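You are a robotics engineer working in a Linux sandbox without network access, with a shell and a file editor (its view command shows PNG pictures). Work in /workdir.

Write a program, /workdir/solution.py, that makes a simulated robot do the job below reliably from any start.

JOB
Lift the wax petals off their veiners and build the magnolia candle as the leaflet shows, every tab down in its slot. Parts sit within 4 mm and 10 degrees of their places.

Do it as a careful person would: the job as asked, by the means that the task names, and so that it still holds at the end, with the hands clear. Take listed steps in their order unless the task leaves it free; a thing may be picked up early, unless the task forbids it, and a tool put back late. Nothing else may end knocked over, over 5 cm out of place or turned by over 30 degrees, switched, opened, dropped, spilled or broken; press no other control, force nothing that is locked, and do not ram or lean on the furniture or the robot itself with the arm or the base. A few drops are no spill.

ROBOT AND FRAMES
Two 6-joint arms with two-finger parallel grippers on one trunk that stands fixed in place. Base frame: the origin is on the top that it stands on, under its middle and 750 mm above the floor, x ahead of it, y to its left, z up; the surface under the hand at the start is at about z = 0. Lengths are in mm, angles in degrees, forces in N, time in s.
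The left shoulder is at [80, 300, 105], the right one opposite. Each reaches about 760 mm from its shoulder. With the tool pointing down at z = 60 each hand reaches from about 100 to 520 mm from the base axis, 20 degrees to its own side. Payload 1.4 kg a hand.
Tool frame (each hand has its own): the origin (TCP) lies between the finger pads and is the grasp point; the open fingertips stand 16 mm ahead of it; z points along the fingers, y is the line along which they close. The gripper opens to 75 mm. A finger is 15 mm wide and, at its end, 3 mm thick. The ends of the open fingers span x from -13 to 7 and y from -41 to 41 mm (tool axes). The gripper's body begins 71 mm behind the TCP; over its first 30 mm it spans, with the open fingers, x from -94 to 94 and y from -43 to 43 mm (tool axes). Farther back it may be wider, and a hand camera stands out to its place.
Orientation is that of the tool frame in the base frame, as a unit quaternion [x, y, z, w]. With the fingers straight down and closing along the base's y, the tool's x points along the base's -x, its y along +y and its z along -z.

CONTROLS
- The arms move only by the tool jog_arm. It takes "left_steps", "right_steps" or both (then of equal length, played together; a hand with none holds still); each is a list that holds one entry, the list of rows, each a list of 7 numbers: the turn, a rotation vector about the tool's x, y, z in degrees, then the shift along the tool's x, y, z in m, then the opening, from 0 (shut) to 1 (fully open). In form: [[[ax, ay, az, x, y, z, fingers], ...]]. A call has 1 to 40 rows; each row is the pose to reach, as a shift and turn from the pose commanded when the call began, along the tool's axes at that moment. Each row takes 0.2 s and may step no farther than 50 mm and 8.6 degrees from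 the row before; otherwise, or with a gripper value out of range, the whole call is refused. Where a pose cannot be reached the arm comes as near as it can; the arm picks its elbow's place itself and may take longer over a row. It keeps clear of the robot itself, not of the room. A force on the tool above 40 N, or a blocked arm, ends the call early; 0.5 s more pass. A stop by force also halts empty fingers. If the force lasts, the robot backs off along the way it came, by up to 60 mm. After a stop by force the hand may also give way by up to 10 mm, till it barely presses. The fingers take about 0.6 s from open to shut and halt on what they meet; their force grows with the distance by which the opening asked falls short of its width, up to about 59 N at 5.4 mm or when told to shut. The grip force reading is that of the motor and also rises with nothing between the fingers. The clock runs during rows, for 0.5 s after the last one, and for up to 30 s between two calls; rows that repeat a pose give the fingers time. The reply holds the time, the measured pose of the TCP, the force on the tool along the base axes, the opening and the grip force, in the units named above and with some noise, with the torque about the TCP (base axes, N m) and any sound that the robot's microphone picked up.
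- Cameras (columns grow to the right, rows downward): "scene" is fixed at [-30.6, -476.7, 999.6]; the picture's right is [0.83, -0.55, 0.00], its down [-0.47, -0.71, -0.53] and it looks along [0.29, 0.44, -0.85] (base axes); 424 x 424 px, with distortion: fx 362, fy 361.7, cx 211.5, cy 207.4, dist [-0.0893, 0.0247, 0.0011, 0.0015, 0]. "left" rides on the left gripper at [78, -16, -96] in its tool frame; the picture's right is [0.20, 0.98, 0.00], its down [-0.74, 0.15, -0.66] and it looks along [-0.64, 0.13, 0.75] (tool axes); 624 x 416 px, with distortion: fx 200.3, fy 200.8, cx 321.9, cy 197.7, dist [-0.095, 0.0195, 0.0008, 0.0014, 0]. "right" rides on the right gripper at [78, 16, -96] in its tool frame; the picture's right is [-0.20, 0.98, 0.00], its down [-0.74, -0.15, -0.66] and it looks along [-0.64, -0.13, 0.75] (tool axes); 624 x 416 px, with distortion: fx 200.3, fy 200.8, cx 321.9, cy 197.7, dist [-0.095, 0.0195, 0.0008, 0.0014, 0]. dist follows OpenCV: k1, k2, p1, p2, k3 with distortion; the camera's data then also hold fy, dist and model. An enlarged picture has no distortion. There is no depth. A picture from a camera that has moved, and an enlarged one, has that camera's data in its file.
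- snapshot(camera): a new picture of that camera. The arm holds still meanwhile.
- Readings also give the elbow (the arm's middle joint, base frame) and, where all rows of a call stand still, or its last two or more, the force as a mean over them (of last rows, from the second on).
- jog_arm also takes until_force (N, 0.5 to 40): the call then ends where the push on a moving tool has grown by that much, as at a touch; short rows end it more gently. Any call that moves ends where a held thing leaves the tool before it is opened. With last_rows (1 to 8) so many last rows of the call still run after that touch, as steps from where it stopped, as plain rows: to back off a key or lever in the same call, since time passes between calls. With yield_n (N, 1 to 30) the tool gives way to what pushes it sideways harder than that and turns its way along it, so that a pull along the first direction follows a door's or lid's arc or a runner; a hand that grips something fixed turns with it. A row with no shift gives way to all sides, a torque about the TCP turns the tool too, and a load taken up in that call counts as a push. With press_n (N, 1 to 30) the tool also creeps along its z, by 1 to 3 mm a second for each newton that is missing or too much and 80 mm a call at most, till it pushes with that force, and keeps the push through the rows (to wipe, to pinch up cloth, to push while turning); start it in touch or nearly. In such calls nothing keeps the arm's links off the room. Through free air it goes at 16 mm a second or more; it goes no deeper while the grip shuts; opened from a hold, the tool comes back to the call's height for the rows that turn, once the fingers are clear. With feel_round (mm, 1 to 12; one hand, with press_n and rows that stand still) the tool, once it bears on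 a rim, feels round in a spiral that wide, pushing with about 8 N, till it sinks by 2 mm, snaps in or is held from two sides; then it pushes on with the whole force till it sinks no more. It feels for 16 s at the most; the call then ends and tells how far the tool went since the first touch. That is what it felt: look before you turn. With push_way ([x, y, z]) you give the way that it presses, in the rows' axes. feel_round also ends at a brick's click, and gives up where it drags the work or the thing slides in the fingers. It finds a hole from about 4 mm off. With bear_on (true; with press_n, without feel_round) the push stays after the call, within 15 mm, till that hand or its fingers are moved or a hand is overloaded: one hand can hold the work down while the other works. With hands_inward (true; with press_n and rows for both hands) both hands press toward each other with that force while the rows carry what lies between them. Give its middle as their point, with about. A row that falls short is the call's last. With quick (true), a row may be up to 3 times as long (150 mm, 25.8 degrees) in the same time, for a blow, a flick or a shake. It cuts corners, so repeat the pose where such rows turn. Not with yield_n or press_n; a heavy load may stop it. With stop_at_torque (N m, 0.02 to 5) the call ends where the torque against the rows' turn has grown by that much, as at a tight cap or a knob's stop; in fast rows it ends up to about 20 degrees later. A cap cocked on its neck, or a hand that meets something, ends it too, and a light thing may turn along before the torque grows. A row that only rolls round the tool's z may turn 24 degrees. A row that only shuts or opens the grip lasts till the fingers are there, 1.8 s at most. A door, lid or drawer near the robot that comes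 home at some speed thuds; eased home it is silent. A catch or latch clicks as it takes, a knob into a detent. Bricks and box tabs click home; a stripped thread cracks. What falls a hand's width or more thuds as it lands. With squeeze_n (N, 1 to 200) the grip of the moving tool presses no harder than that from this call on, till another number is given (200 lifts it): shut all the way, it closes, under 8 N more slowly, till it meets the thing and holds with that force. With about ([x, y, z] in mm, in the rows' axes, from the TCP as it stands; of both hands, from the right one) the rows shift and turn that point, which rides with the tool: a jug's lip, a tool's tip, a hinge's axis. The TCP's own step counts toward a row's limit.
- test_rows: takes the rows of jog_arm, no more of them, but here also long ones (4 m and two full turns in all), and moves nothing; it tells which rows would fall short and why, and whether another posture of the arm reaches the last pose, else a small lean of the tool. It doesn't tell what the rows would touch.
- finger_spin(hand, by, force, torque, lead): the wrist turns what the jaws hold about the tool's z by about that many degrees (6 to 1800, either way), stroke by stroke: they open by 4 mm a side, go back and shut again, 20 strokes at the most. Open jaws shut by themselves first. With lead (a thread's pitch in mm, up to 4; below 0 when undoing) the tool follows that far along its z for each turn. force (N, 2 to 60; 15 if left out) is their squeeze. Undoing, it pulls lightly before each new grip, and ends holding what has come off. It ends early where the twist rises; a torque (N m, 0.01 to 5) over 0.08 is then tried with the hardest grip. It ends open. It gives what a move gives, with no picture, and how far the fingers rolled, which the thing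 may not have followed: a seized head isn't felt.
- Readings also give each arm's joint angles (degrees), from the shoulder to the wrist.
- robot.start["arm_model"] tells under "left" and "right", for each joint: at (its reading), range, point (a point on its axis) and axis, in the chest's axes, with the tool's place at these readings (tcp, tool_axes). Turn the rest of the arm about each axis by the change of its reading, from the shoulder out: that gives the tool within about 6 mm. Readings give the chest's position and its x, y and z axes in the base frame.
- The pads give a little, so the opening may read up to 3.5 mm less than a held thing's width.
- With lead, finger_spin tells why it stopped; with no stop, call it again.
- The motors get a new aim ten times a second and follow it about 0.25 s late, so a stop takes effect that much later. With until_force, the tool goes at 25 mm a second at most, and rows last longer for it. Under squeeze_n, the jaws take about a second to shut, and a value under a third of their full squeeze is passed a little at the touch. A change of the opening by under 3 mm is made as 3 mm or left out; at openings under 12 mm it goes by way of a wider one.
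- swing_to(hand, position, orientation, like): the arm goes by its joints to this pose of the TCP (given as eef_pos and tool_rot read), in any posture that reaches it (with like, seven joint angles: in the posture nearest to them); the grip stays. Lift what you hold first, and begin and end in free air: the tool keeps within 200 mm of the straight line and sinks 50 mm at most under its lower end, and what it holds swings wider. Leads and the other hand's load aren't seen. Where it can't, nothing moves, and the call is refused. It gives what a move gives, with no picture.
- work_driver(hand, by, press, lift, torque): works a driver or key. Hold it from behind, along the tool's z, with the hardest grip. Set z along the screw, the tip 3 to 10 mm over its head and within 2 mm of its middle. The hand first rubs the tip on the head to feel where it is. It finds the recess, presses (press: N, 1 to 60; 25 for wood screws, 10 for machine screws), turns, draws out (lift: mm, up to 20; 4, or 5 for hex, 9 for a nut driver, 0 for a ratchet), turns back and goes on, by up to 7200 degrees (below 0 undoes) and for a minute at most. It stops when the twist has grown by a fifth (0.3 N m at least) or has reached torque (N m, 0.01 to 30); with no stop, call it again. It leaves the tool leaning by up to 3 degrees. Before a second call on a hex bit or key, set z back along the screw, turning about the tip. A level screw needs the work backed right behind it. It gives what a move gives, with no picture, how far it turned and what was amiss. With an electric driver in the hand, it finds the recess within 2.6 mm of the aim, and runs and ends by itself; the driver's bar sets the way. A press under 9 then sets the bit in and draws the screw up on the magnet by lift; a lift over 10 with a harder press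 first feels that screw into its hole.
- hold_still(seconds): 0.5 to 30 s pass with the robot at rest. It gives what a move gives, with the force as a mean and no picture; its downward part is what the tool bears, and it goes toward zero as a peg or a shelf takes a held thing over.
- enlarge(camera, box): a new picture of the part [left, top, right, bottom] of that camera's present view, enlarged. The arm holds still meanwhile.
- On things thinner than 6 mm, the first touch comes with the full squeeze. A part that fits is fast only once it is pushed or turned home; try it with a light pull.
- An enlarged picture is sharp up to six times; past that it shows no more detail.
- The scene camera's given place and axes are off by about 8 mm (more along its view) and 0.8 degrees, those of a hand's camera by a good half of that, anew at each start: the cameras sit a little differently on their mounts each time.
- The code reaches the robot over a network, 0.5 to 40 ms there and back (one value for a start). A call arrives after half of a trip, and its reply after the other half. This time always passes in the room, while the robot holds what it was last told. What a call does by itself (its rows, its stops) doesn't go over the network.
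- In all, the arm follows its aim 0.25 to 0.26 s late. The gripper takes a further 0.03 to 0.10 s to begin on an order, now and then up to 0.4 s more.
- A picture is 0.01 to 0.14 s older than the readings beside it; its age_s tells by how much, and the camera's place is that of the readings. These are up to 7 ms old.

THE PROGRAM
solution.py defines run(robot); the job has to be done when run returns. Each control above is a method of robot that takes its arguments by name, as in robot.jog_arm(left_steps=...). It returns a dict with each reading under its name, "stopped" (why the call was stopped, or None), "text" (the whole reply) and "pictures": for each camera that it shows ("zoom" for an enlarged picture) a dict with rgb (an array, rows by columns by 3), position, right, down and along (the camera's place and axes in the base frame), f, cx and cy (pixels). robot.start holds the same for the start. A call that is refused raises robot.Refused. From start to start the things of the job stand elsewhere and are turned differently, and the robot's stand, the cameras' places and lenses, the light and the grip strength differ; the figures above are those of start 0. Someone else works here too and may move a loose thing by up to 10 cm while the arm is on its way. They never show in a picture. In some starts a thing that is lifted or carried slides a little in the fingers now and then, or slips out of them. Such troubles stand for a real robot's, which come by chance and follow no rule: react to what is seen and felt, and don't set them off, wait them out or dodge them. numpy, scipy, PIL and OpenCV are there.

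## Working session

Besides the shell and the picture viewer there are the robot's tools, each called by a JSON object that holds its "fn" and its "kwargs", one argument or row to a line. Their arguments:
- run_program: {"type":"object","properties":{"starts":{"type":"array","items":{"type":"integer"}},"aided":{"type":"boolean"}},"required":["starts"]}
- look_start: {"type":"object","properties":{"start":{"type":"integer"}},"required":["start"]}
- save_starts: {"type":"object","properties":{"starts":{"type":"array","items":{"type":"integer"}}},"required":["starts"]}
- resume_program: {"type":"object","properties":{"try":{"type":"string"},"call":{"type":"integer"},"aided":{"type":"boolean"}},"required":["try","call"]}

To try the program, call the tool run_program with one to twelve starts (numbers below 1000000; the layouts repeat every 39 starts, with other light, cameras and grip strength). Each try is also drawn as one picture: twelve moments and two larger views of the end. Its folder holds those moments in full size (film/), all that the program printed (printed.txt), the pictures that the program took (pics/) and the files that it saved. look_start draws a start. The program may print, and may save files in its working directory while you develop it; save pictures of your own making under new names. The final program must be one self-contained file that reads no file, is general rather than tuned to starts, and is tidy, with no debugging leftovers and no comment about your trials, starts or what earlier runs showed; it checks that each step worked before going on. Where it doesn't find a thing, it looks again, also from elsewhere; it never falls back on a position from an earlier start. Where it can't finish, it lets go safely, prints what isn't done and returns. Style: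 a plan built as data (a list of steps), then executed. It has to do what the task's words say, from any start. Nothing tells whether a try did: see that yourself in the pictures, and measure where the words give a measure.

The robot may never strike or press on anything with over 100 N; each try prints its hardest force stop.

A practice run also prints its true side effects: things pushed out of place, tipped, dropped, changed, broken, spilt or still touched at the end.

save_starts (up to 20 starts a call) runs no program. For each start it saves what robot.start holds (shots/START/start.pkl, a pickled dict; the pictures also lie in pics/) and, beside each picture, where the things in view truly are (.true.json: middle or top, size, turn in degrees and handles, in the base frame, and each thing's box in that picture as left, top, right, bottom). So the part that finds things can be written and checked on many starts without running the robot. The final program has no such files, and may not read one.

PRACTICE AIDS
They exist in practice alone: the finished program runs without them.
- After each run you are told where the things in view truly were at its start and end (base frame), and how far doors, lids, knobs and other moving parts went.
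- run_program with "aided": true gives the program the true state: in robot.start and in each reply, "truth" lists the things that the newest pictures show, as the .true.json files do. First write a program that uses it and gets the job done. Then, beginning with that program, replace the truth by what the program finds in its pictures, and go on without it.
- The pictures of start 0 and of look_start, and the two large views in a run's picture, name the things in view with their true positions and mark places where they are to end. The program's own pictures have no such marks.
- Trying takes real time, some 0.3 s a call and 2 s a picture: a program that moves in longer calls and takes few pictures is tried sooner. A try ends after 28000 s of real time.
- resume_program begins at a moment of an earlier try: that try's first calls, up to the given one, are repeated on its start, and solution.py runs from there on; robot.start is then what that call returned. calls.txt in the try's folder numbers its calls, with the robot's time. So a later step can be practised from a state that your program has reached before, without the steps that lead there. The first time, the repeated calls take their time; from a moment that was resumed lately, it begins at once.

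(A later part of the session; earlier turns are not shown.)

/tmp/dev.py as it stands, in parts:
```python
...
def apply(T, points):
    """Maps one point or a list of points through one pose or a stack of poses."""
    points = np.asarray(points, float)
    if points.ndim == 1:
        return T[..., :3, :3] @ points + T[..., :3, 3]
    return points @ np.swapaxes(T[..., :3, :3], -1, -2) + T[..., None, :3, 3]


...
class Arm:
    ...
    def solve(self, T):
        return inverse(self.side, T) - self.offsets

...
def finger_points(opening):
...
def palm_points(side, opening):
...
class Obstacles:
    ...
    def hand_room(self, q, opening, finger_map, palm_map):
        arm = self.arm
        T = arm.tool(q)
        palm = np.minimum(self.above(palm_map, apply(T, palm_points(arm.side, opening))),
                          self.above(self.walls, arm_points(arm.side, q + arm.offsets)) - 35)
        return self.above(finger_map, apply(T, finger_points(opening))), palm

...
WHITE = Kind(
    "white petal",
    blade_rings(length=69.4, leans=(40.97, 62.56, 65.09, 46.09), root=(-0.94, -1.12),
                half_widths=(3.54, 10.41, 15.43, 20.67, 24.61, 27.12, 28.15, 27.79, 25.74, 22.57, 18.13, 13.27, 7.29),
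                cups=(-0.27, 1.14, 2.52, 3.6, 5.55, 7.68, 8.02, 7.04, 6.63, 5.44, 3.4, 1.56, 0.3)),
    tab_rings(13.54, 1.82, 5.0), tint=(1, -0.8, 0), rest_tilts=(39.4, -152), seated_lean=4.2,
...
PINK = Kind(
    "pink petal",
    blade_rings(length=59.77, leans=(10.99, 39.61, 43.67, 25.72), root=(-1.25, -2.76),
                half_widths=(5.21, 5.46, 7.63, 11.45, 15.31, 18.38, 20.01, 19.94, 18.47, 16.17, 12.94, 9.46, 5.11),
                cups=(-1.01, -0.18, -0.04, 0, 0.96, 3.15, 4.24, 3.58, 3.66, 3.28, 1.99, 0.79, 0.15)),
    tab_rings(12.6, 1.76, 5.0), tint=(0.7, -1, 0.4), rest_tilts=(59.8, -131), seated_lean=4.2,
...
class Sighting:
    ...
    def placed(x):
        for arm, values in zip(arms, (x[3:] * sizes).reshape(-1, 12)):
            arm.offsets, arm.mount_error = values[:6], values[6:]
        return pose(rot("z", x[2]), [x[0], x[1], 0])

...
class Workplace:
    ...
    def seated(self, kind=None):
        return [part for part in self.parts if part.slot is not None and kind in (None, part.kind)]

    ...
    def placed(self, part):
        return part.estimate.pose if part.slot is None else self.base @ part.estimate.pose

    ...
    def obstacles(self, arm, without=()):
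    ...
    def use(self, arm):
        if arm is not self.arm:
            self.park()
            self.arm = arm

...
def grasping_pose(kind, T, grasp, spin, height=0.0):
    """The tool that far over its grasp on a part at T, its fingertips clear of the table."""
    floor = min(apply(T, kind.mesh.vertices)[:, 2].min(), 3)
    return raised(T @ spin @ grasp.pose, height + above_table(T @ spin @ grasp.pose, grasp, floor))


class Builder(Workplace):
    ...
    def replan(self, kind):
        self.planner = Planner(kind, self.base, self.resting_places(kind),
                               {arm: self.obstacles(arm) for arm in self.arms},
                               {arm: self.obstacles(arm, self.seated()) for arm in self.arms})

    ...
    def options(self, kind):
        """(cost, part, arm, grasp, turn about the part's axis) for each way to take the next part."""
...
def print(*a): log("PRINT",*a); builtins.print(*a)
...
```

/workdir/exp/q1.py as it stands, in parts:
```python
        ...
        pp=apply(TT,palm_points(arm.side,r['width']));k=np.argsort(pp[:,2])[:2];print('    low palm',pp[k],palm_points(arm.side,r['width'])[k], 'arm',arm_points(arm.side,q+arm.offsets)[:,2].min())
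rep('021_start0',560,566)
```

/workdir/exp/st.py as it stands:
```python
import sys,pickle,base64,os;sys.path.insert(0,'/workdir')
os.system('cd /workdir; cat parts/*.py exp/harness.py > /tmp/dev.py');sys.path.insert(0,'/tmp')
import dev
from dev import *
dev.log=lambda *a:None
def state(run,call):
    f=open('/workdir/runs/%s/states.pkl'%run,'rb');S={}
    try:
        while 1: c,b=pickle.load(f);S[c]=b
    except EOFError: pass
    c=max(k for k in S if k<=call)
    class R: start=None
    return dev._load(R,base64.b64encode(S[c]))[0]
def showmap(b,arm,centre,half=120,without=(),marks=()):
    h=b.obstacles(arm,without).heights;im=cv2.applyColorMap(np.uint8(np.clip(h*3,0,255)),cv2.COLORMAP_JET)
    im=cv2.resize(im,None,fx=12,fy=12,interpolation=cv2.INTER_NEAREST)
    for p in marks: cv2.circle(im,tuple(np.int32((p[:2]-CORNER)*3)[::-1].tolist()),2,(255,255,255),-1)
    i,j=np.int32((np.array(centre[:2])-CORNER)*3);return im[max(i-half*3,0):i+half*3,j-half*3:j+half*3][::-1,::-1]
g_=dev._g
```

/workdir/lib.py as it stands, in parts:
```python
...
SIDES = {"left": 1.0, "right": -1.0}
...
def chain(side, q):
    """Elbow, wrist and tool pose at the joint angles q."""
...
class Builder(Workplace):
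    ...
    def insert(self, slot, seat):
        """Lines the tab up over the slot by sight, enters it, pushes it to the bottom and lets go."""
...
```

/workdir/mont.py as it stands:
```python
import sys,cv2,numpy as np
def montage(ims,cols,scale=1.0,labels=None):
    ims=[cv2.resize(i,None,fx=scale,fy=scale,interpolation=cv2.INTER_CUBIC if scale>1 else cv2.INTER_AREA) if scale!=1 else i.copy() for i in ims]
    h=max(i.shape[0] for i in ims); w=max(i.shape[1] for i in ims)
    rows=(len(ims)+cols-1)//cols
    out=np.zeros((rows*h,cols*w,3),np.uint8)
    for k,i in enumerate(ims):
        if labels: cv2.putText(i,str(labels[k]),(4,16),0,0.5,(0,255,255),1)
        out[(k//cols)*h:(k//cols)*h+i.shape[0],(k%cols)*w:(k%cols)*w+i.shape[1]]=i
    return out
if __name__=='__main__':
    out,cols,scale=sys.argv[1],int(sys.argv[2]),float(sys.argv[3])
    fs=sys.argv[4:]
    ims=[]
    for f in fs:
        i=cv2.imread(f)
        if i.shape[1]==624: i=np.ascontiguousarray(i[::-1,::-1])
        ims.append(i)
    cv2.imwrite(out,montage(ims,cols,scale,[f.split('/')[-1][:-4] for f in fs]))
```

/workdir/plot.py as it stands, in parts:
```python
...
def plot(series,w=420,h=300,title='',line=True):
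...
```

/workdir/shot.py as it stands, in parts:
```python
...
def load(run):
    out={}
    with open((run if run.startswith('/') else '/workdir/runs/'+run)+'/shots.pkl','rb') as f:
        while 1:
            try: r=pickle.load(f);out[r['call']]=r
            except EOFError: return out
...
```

View /workdir/v/a.png

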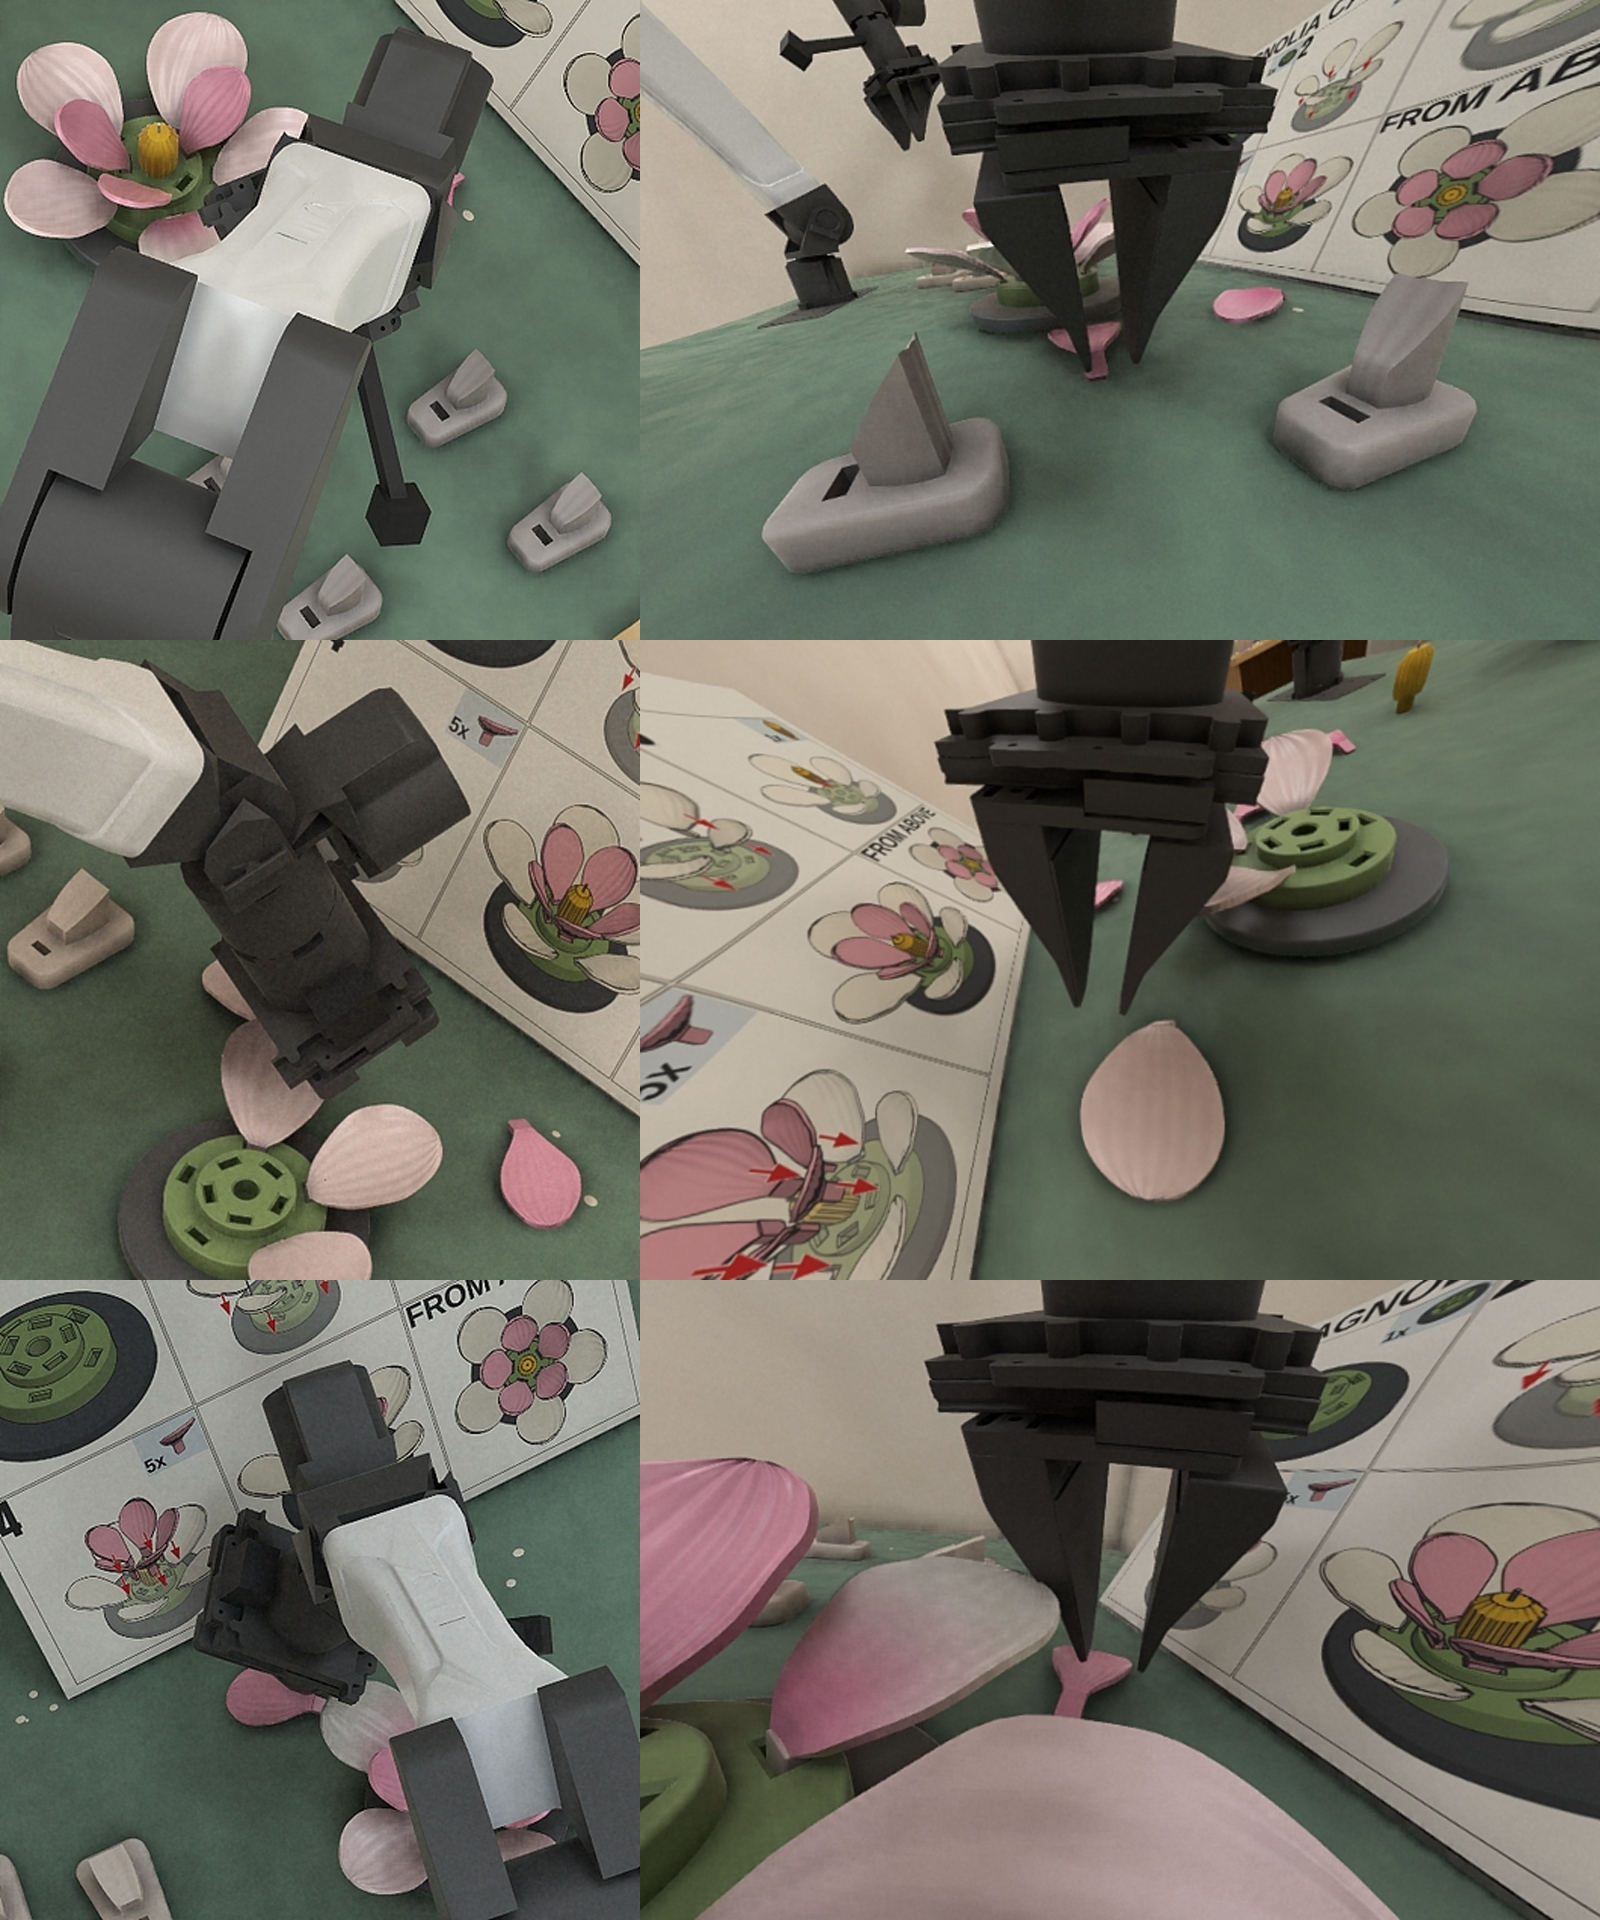

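View /workdir/v/b.png

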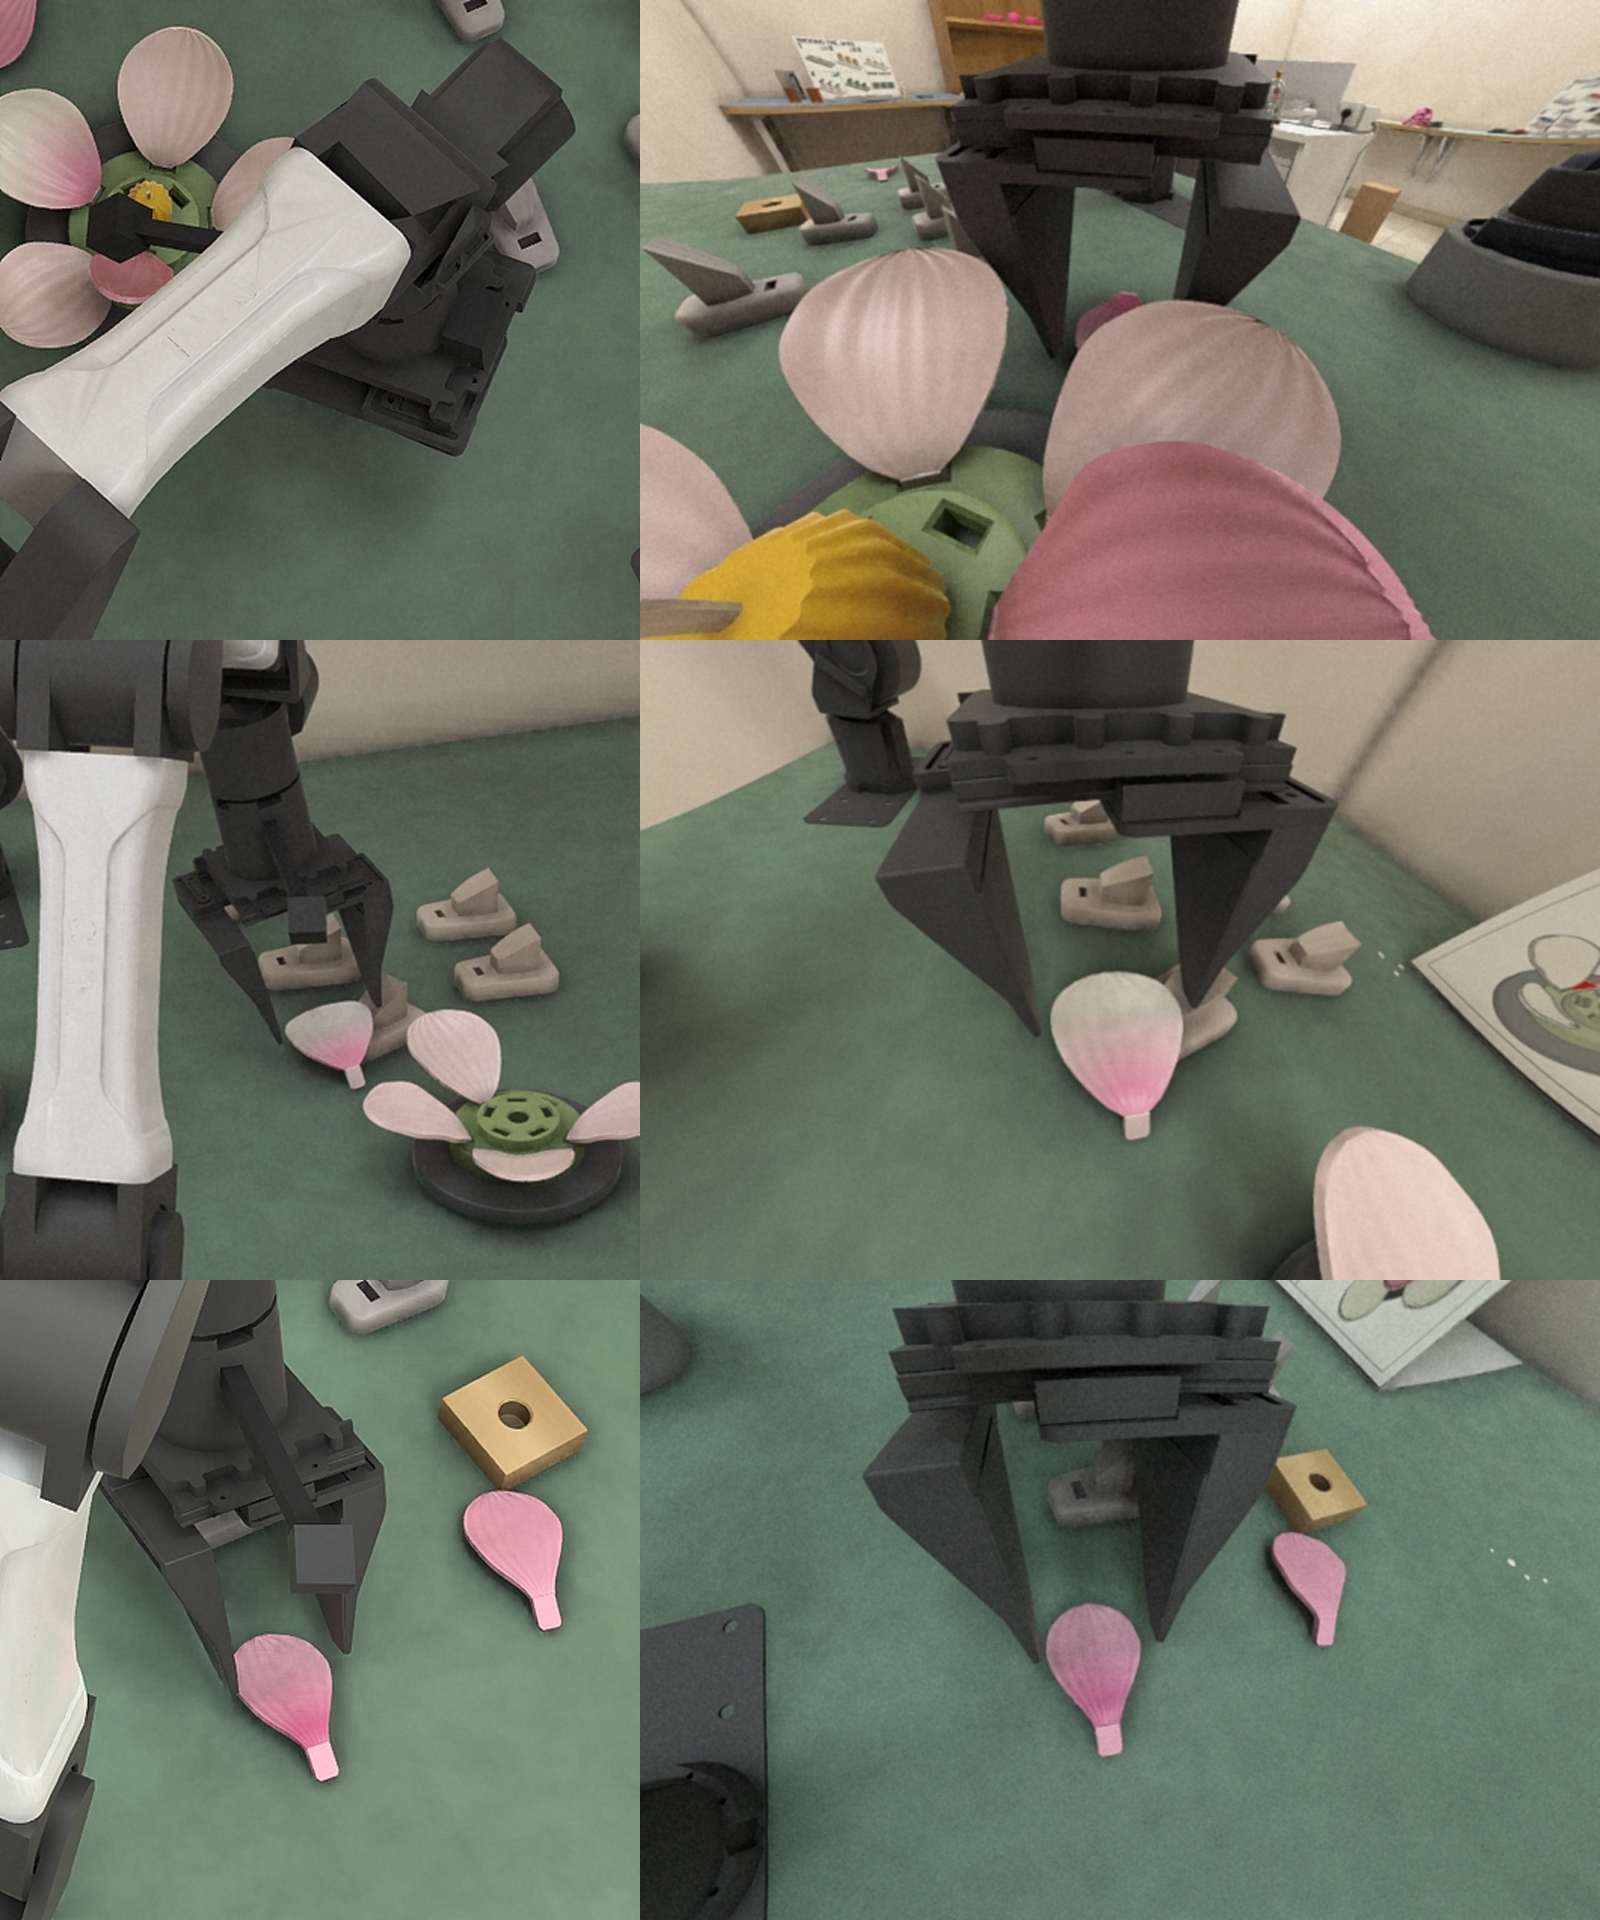

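```bash
cd /workdir/exp && cat > q2.py <<'E'
from st import *
from shot import load
for run,shots in (('021_start0',(557,560,564,566,571,576,578,587,589)),('021_start11',(460,464,465,466,523,525,526,580,581,630,632,744,746))):
    S=load(run)
    for c in shots:
        r=S[max(k for k in S if k<=c)];print(run,r['call'],r['arm'],'q',r['q'].round(),'cmd-q',r['command']-r['q'],'way',r['way'])
ims=[]
for run,call in (('021_start7',308),('021_start2',515),('021_start9',214),('021_start10',539),('021_start11',461)):
    b=state(run,call);kind=WHITE if len(b.seated(WHITE))<5 else PINK
    b.replan(kind);op=sorted([o for o in b.options(kind) if o[0]<np.inf],key=lambda o:o[0])
    print(run,[(p.kind.name[:3],p.slot,p.inspected) for p in b.parts])
    for c,p,arm,g,spin in op[:6]:
        T=grasping_pose(kind,b.placed(p),g,spin);o=b.obstacles(arm,[p])
        print('  %.1f'%c,p.middle,arm.name,g_(g.pose),g.for_slots,np.array(o.hand_room(arm.solve(T),g.opening,o.heights,o.medium)))
    c,p,arm,g,spin=op[0];T=grasping_pose(kind,b.placed(p),g,spin)
    ims.append(showmap(b,arm,p.middle,100,[p],np.r_[apply(T,finger_points(g.opening)),apply(T,palm_points(arm.side,g.opening))]))
ims.append(ims[0]*0)
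cv2.imwrite('/workdir/v/a.png',np.vstack([np.hstack(ims[:3]),np.hstack(ims[3:])]))
E
python3 q2.py
```

```text
021_start0 557 left q [-47.  13. 102.  39.  26. -42.] cmd-q [-0.45 -1.1   0.93 -1.17  0.59 -0.58] way [-0.5  -0.16  0.5  -0.5   0.5  -0.5 ]
021_start0 560 left q [-47.  12.  97.  45.  26. -42.] cmd-q [-0.27 -1.16 -1.05  0.67  0.05 -0.25] way [-0.4  -0.5  -0.5   0.5   0.39 -0.4 ]
021_start0 564 right q [ 32.  12. 110.  43.  22. -46.] cmd-q [ 0.34  0.64  1.74 -0.75  0.97 -0.24] way [ 0.5  0.5  0.5 -0.5  0.5 -0.5]
021_start0 566 right q [ 32.  13. 114.  37.  21. -46.] cmd-q [ 0.84  0.71  1.91 -1.25 -0.44  0.73] way [ 0.5   0.5   0.5  -0.5   0.31 -0.4 ]
021_start0 571 right q [ 63.  12.  87.  64. -21. -99.] cmd-q [ 0.57  0.56 -0.33  0.95 -0.33 -0.02] way [ 0.5 -0.5 -0.5  0.5 -0.5 -0.5]
021_start0 576 right q [ 32.  11. 111.  42.  21. -46.] cmd-q [-0.3   0.29  2.45 -1.34  1.   -0.26] way [-0.5 -0.5  0.5 -0.5  0.5 -0.5]
021_start0 578 right q [ 32.  12. 114.  37.  21. -46.] cmd-q [ 0.04  0.85  2.   -1.09  1.09  0.74] way [-0.5  0.5  0.5 -0.5  0.5 -0.4]
021_start0 587 right q [ 32.  11. 110.  42.  22. -48.] cmd-q [-0.16  0.44  2.34 -1.33  0.88  0.92] way [-0.5  0.5  0.5 -0.5  0.5  0.5]
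021_start0 589 right q [ 32.  13. 113.  38.  22. -48.] cmd-q [-0.33  0.67  2.18 -1.28  1.07  0.83] way [-0.49  0.5   0.5  -0.5   0.5   0.5 ]
021_start11 458 right q [30. 30. 86. 73. 28. 62.] cmd-q [-0.55 -1.2   0.69 -0.71  0.92 -0.76] way [-0.35  0.17  0.5  -0.5   0.5  -0.5 ]
021_start11 461 right q [30. 29. 81. 79. 28. 62.] cmd-q [-0.04 -1.91 -0.42  0.49  0.11  0.  ] way [-0.32 -0.33 -0.5   0.5   0.5  -0.5 ]
021_start11 465 left q [-69.  45.  60.  73.  -7.  67.] cmd-q [-0.42 -1.79 -0.22  0.18 -0.39  0.43] way [-0.5  0.5 -0.5 -0.5 -0.5  0.5]
021_start11 465 left q [-69.  45.  60.  73.  -7.  67.] cmd-q [-0.42 -1.79 -0.22  0.18 -0.39  0.43] way [-0.5  0.5 -0.5 -0.5 -0.5  0.5]
021_start11 522 left q [-71.   3. 125.  26.   4. -10.] cmd-q [-1.28  0.3   0.6  -0.26 -0.71 -1.18] way [-0.29  0.5   0.5  -0.5  -0.41 -0.5 ]
021_start11 522 left q [-71.   3. 125.  26.   4. -10.] cmd-q [-1.28  0.3   0.6  -0.26 -0.71 -1.18] way [-0.29  0.5   0.5  -0.5  -0.41 -0.5 ]
021_start11 522 left q [-71.   3. 125.  26.   4. -10.] cmd-q [-1.28  0.3   0.6  -0.26 -0.71 -1.18] way [-0.29  0.5   0.5  -0.5  -0.41 -0.5 ]
021_start11 577 right q [ 52. -15. 125.  67. -23. 102.] cmd-q [ 0.49 -0.68  0.66  0.77 -0.9   1.09] way [ 0.5 -0.5  0.5  0.5 -0.5  0.5]
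021_start11 581 left q [-69.  44.  61.  72.  -7.  67.] cmd-q [-0.81 -2.32  0.7  -0.2  -0.95 -0.21] way [-0.5  0.5  0.5 -0.5 -0.5  0.5]
021_start11 629 left q [-85.  25. 108.  61.  28.  57.] cmd-q [-1.5   0.64  0.18  0.45  0.29 -1.19] way [-0.5  0.5  0.5 -0.5  0.5 -0.5]
021_start11 629 left q [-85.  25. 108.  61.  28.  57.] cmd-q [-1.5   0.64  0.18  0.45  0.29 -1.19] way [-0.5  0.5  0.5 -0.5  0.5 -0.5]
021_start11 744 right q [ 25.  18. 112.  11.  28. -97.] cmd-q [-0.24  0.77  0.84 -0.98  0.56 -0.33] way [-0.5   0.48 -0.49 -0.5   0.5  -0.5 ]
021_start11 746 right q [ 23.  20. 116.   4.  32. -96.] cmd-q [-0.55  1.    0.86 -1.37  0.97  0.61] way [-0.5  0.5  0.5 -0.5  0.5  0.5]
021_start7 [('whi', None, True), ('pin', None, False), ('pin', None, False), ('pin', None, False), ('hea', None, False), ('pin', None, False), ('pin', None, False), ('whi', 1, False), ('whi', 2, False), ('whi', 3, False), ('whi', 4, False)]
  10.9 [273.04  -4.25  16.28] right A phi 24 side 0 at [35.23  0.   21.23] True [-26.4   31.34]
  10.9 [273.04  -4.25  16.28] right A phi 32 side 0 at [36.06  0.   21.75] True [-27.07  34.05]
  11.0 [273.04  -4.25  16.28] right A phi 16 side 0 at [34.34  0.   20.83] True [-27.21  18.52]
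  11.9 [273.04  -4.25  16.28] left B phi 8 side 0 at [32.41 -0.   20.42] True [-20.85  27.98]
  11.9 [273.04  -4.25  16.28] left B phi 0 side 0 at [31.43 -0.   20.42] True [-21.14  32.57]
  11.9 [273.04  -4.25  16.28] left B phi 16 side 0 at [33.38 -0.   20.55] True [-26.77  30.51]
021_start2 [('pin', None, True), ('pin', None, True), ('pin', None, True), ('whi', 3, False), ('whi', 4, False), ('whi', 0, False), ('whi', 1, False), ('whi', 2, False), ('hea', 0, False), ('pin', 3, False), ('pin', 2, False)]
  4.6 [ 236.29 -280.5     5.66] right A phi 40 side 0 at [25.14  0.   32.5 ] True [ 1.77 15.25]
  4.8 [ 236.29 -280.5     5.66] right A phi 34 side 0 at [24.83  0.   32.2 ] True [ 1.77 17.94]
  5.3 [269.27 255.4    6.76] left B phi 34 side 0 at [24.   -0.   31.64] True [ 2.91 27.13]
  5.3 [269.27 255.4    6.76] left B phi 40 side 0 at [24.37 -0.   31.85] True [ 3.26 23.29]
  5.3 [269.27 255.4    6.76] left B phi 46 side 0 at [24.71 -0.   32.1 ] True [ 3.67 21.69]
  5.3 [ 236.29 -280.5     5.66] right A phi 46 side 0 at [25.41  0.   32.82] True [ 1.77 23.63]
021_start9 [('hea', None, False), ('pin', None, False), ('pin', None, False), ('pin', None, False), ('pin', None, False), ('whi', None, True), ('pin', None, False), ('whi', None, True), ('whi', 4, False), ('whi', 0, False), ('whi', 3, False)]
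  26.9 [462.32 236.85   6.55] left B phi 39 side -20 at [  0.13  -3.05 -13.22] False [-38.35 -13.62]
  27.5 [462.32 236.85   6.55] left B phi 55 side -19 at [ -0.72  -2.45 -11.81] False [-42.45 -15.42]
  28.3 [462.32 236.85   6.55] left A phi 69 side -18 at [ -0.96  -2.24 -11.26] False [-34.47 -14.36]
  28.9 [462.32 236.85   6.55] left B phi 54 side 0 at [ -0.45  -0.   -12.15] False [-41.11 -20.66]
021_start10 [('pin', None, True), ('whi', 3, False), ('whi', 4, False), ('whi', 1, False), ('whi', 2, False), ('whi', 0, False), ('hea', 0, False), ('pin', 4, False), ('pin', 2, False), ('pin', 1, False), ('pin', 3, False)]
  27.1 [453.58 326.07   6.72] left A phi 88 side 0 at [ 1.1   0.   -7.48] False [-41.87 -18.45]
  28.6 [453.58 326.07   6.72] left A phi 89 side -18 at [ 0.85 -1.61 -7.34] False [-43.96 -19.85]
021_start11 [('pin', None, True), ('pin', None, True), ('pin', None, True), ('pin', None, True), ('whi', 2, False), ('whi', 0, False), ('whi', 3, False), ('whi', 4, False), ('whi', 1, False), ('hea', 0, False), ('pin', 2, False)]
  9.0 [ 221.99 -127.28    5.77] left B phi 52 side 0 at [25.03 -0.   32.38] True [ 2.89 20.81]
  9.1 [ 221.99 -127.28    5.77] left B phi 58 side 0 at [25.31 -0.   32.7 ] True [ 3.41 31.3 ]
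  9.4 [ 221.99 -127.28    5.77] left B phi 64 side 0 at [25.56 -0.   33.04] True [ 3.01 53.64]
  10.3 [ 276.39 -555.39    6.19] right A phi 88 side 0 at [ 1.1   0.   -7.48] False [ 1.4  45.04]
  10.3 [ 221.99 -127.28    5.77] right A phi 88 side 0 at [ 1.1   0.   -7.48] False [ 1.12 13.89]
  11.0 [ 276.39 -555.39    6.19] right B phi 76 side -19 at [ 1.07 -1.82 -8.11] False [ 1.4  22.83]
```

View /workdir/v/a.png

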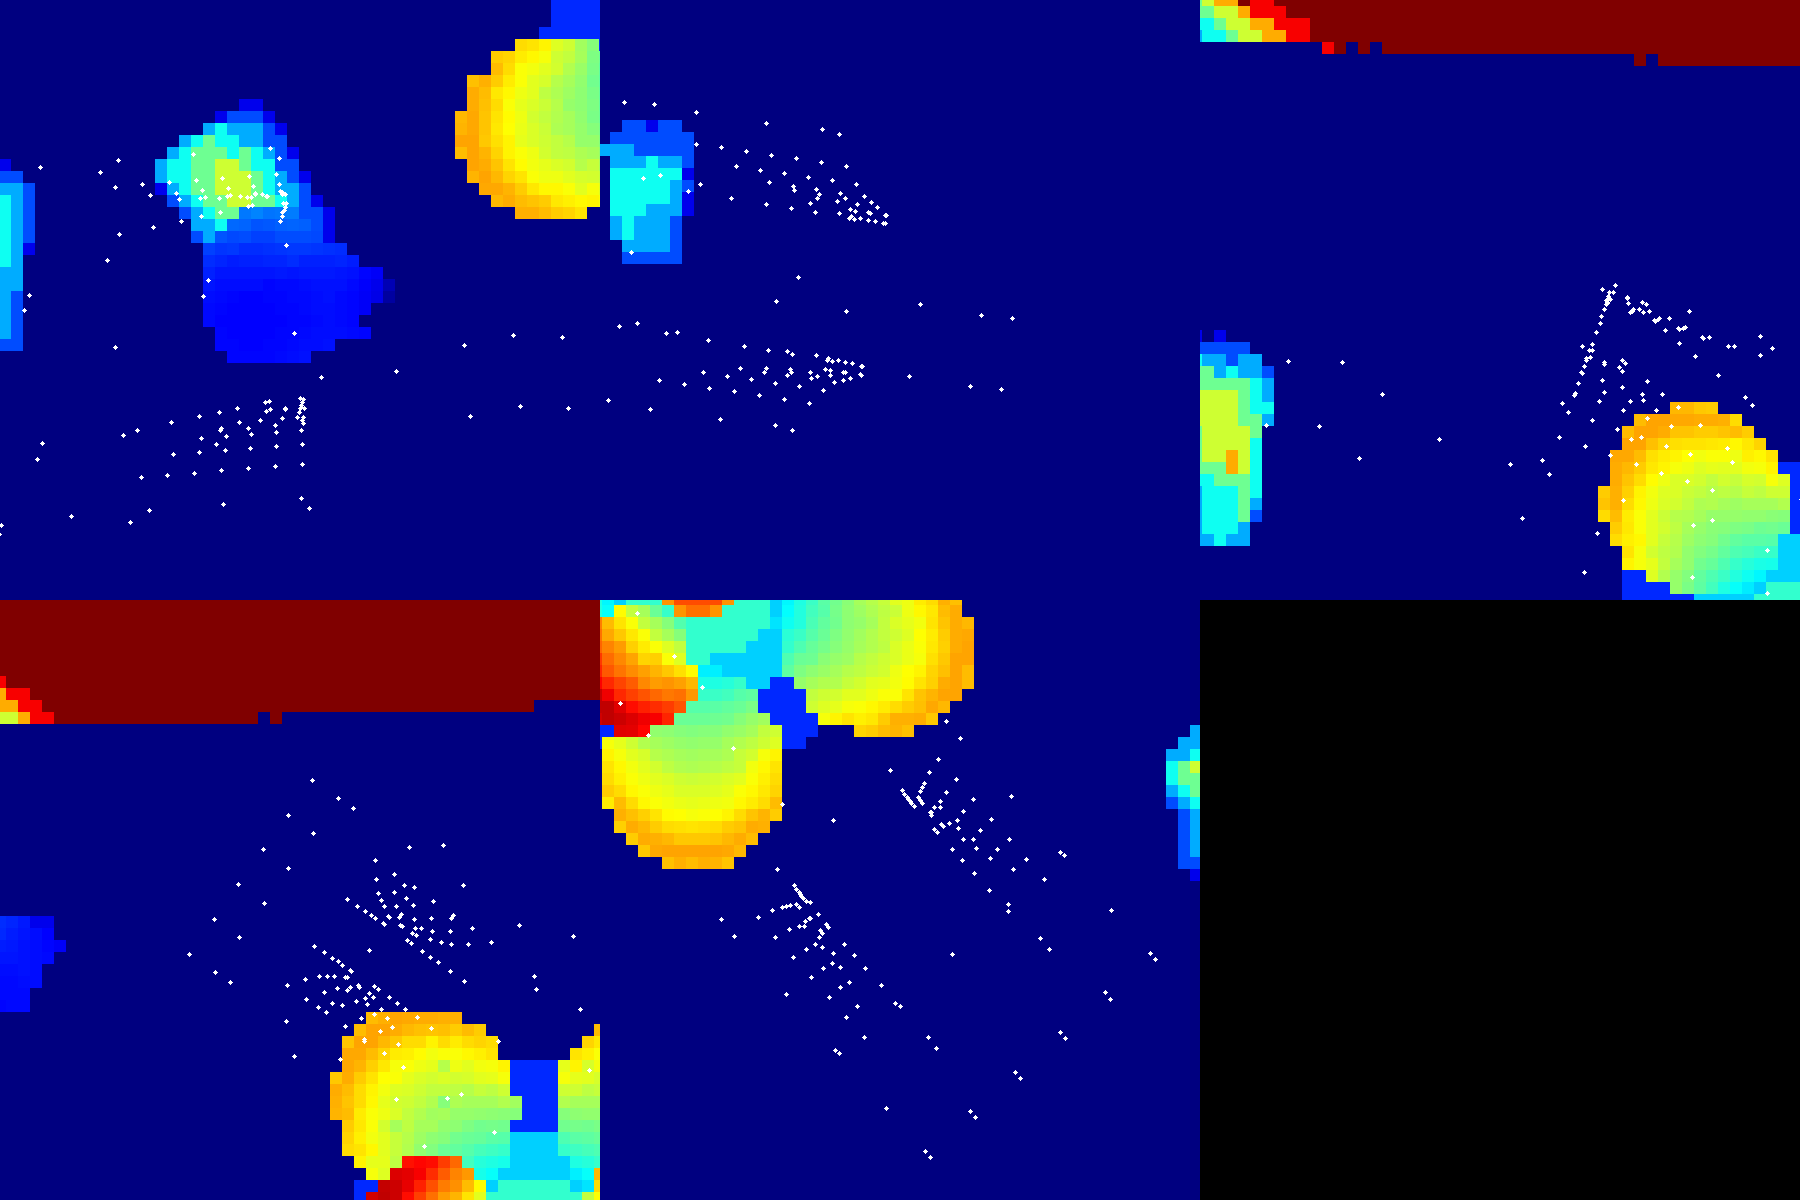

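```bash
cd /workdir/exp && cat > q3.py <<'E'
from st import *
from shot import load
import glob,matplotlib;matplotlib.use('Agg');import matplotlib.pyplot as plt
D=[]
for d in sorted(glob.glob('/workdir/runs/021_*')+glob.glob('/workdir/runs/018_*')):
    S=load(d);last=None
    for c,r in S.items():
        if last is not None and np.allclose(last,r['q']): continue
        last=r['q'];D.append((d.split('/')[-1],r['arm'],c,r['q'],r['command']-r['q'],r['way'],r['width']))
pickle.dump(D,open('lag.pkl','wb'));print(len(D))
E
python3 q3.py 2>&1 | tail -3; python3 -c "import matplotlib; print(matplotlib.__version__)"; cat ../plot.py | head -30
```

```text
    import glob,matplotlib;matplotlib.use('Agg');import matplotlib.pyplot as plt
    ^^^^^^^^^^^^^^^^^^^^^^
ModuleNotFoundError: No module named 'matplotlib'
import numpy as np,cv2
def plot(series,w=420,h=300,title='',line=True):
    im=np.full((h,w,3),255,np.uint8);xs=np.concatenate([s[0] for s in series]);ys=np.concatenate([s[1] for s in series])
    x0,x1,y0,y1=xs.min(),xs.max()+1e-9,ys.min(),ys.max()+1e-9
    f=lambda x,y:(int(40+(x-x0)/(x1-x0)*(w-50)),int(h-20-(y-y0)/(y1-y0)*(h-40)))
    cols=[(0,0,220),(220,0,0),(0,150,0),(0,160,220),(200,0,200),(150,150,0),(0,0,0),(120,120,120)]
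    for v in np.linspace(y0,y1,5): cv2.line(im,f(x0,v),f(x1,v),(225,225,225));cv2.putText(im,'%.2f'%v,(0,f(x0,v)[1]),0,.35,(0,0,0))
    for v in np.linspace(x0,x1,5): cv2.line(im,f(v,y0),f(v,y1),(225,225,225));cv2.putText(im,'%.1f'%v,(f(v,y0)[0]-10,h-5),0,.35,(0,0,0))
    for k,(x,y) in enumerate(series):
        p=[f(a,b) for a,b in zip(x,y)]
        for a in p: cv2.circle(im,a,2,cols[k%8],-1)
        if line:
            for a,b in zip(p,p[1:]): cv2.line(im,a,b,cols[k%8])
    cv2.putText(im,title,(45,12),0,.45,(0,0,0));return im
def grid(ims,cols,out='v/a.png'):
    while len(ims)%cols: ims.append(ims[0]*0)
    cv2.imwrite(out,np.vstack([np.hstack(ims[i:i+cols]) for i in range(0,len(ims),cols)]))Traceback (most recent call last):
  File "<string>", line 1, in <module>
    import matplotlib; print(matplotlib.__version__)
    ^^^^^^^^^^^^^^^^^
ModuleNotFoundError: No module named 'matplotlib'
```

```bash
cd /workdir/exp && sed -i 's/import glob,matplotlib.*/import glob/' q3.py && python3 q3.py && cat > q4.py <<'E'
import sys,pickle;sys.path.insert(0,'/workdir')
from lib import *
from plot import plot,grid as G
D=pickle.load(open('lag.pkl','rb'))
def lever(side,q):
    e,w,T=chain(side,q);o=np.array([np.cos(np.radians(q[0])),np.sin(np.radians(q[0])),0]);sh=np.array([60,300*side,0])+20*o
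    com=T[:3,3]-T[:3,:3]@[40,0,110]
    return (com-sh)@o,(com-e)@o,(com-w)@o
for j in (2,1):
  ims=[]
  for run,arm in [(r,a) for r in ('021_start0','021_start11','021_start2','021_start6','021_start8','018_start0') for a in ('left','right')]:
    d=[x for x in D if x[0]==run and x[1]==arm];s=SIDES[arm]
    ser=[]
    for sg in (1,-1):
        e=[x for x in d if x[5][j]*sg>0.45 and abs(x[4][j])<3.2]
        ser.append((np.array([lever(s,x[3])[j-1] for x in e]+[100,450]),np.array([x[4][j] for x in e]+[-3,3])))
    ims.append(plot(ser,title='%s %s j%d'%(run,arm,j),line=False))
  G(ims,4,'/workdir/v/%s.png'%'ab'[j==1])
E
python3 q4.py
```

```text
2168
```

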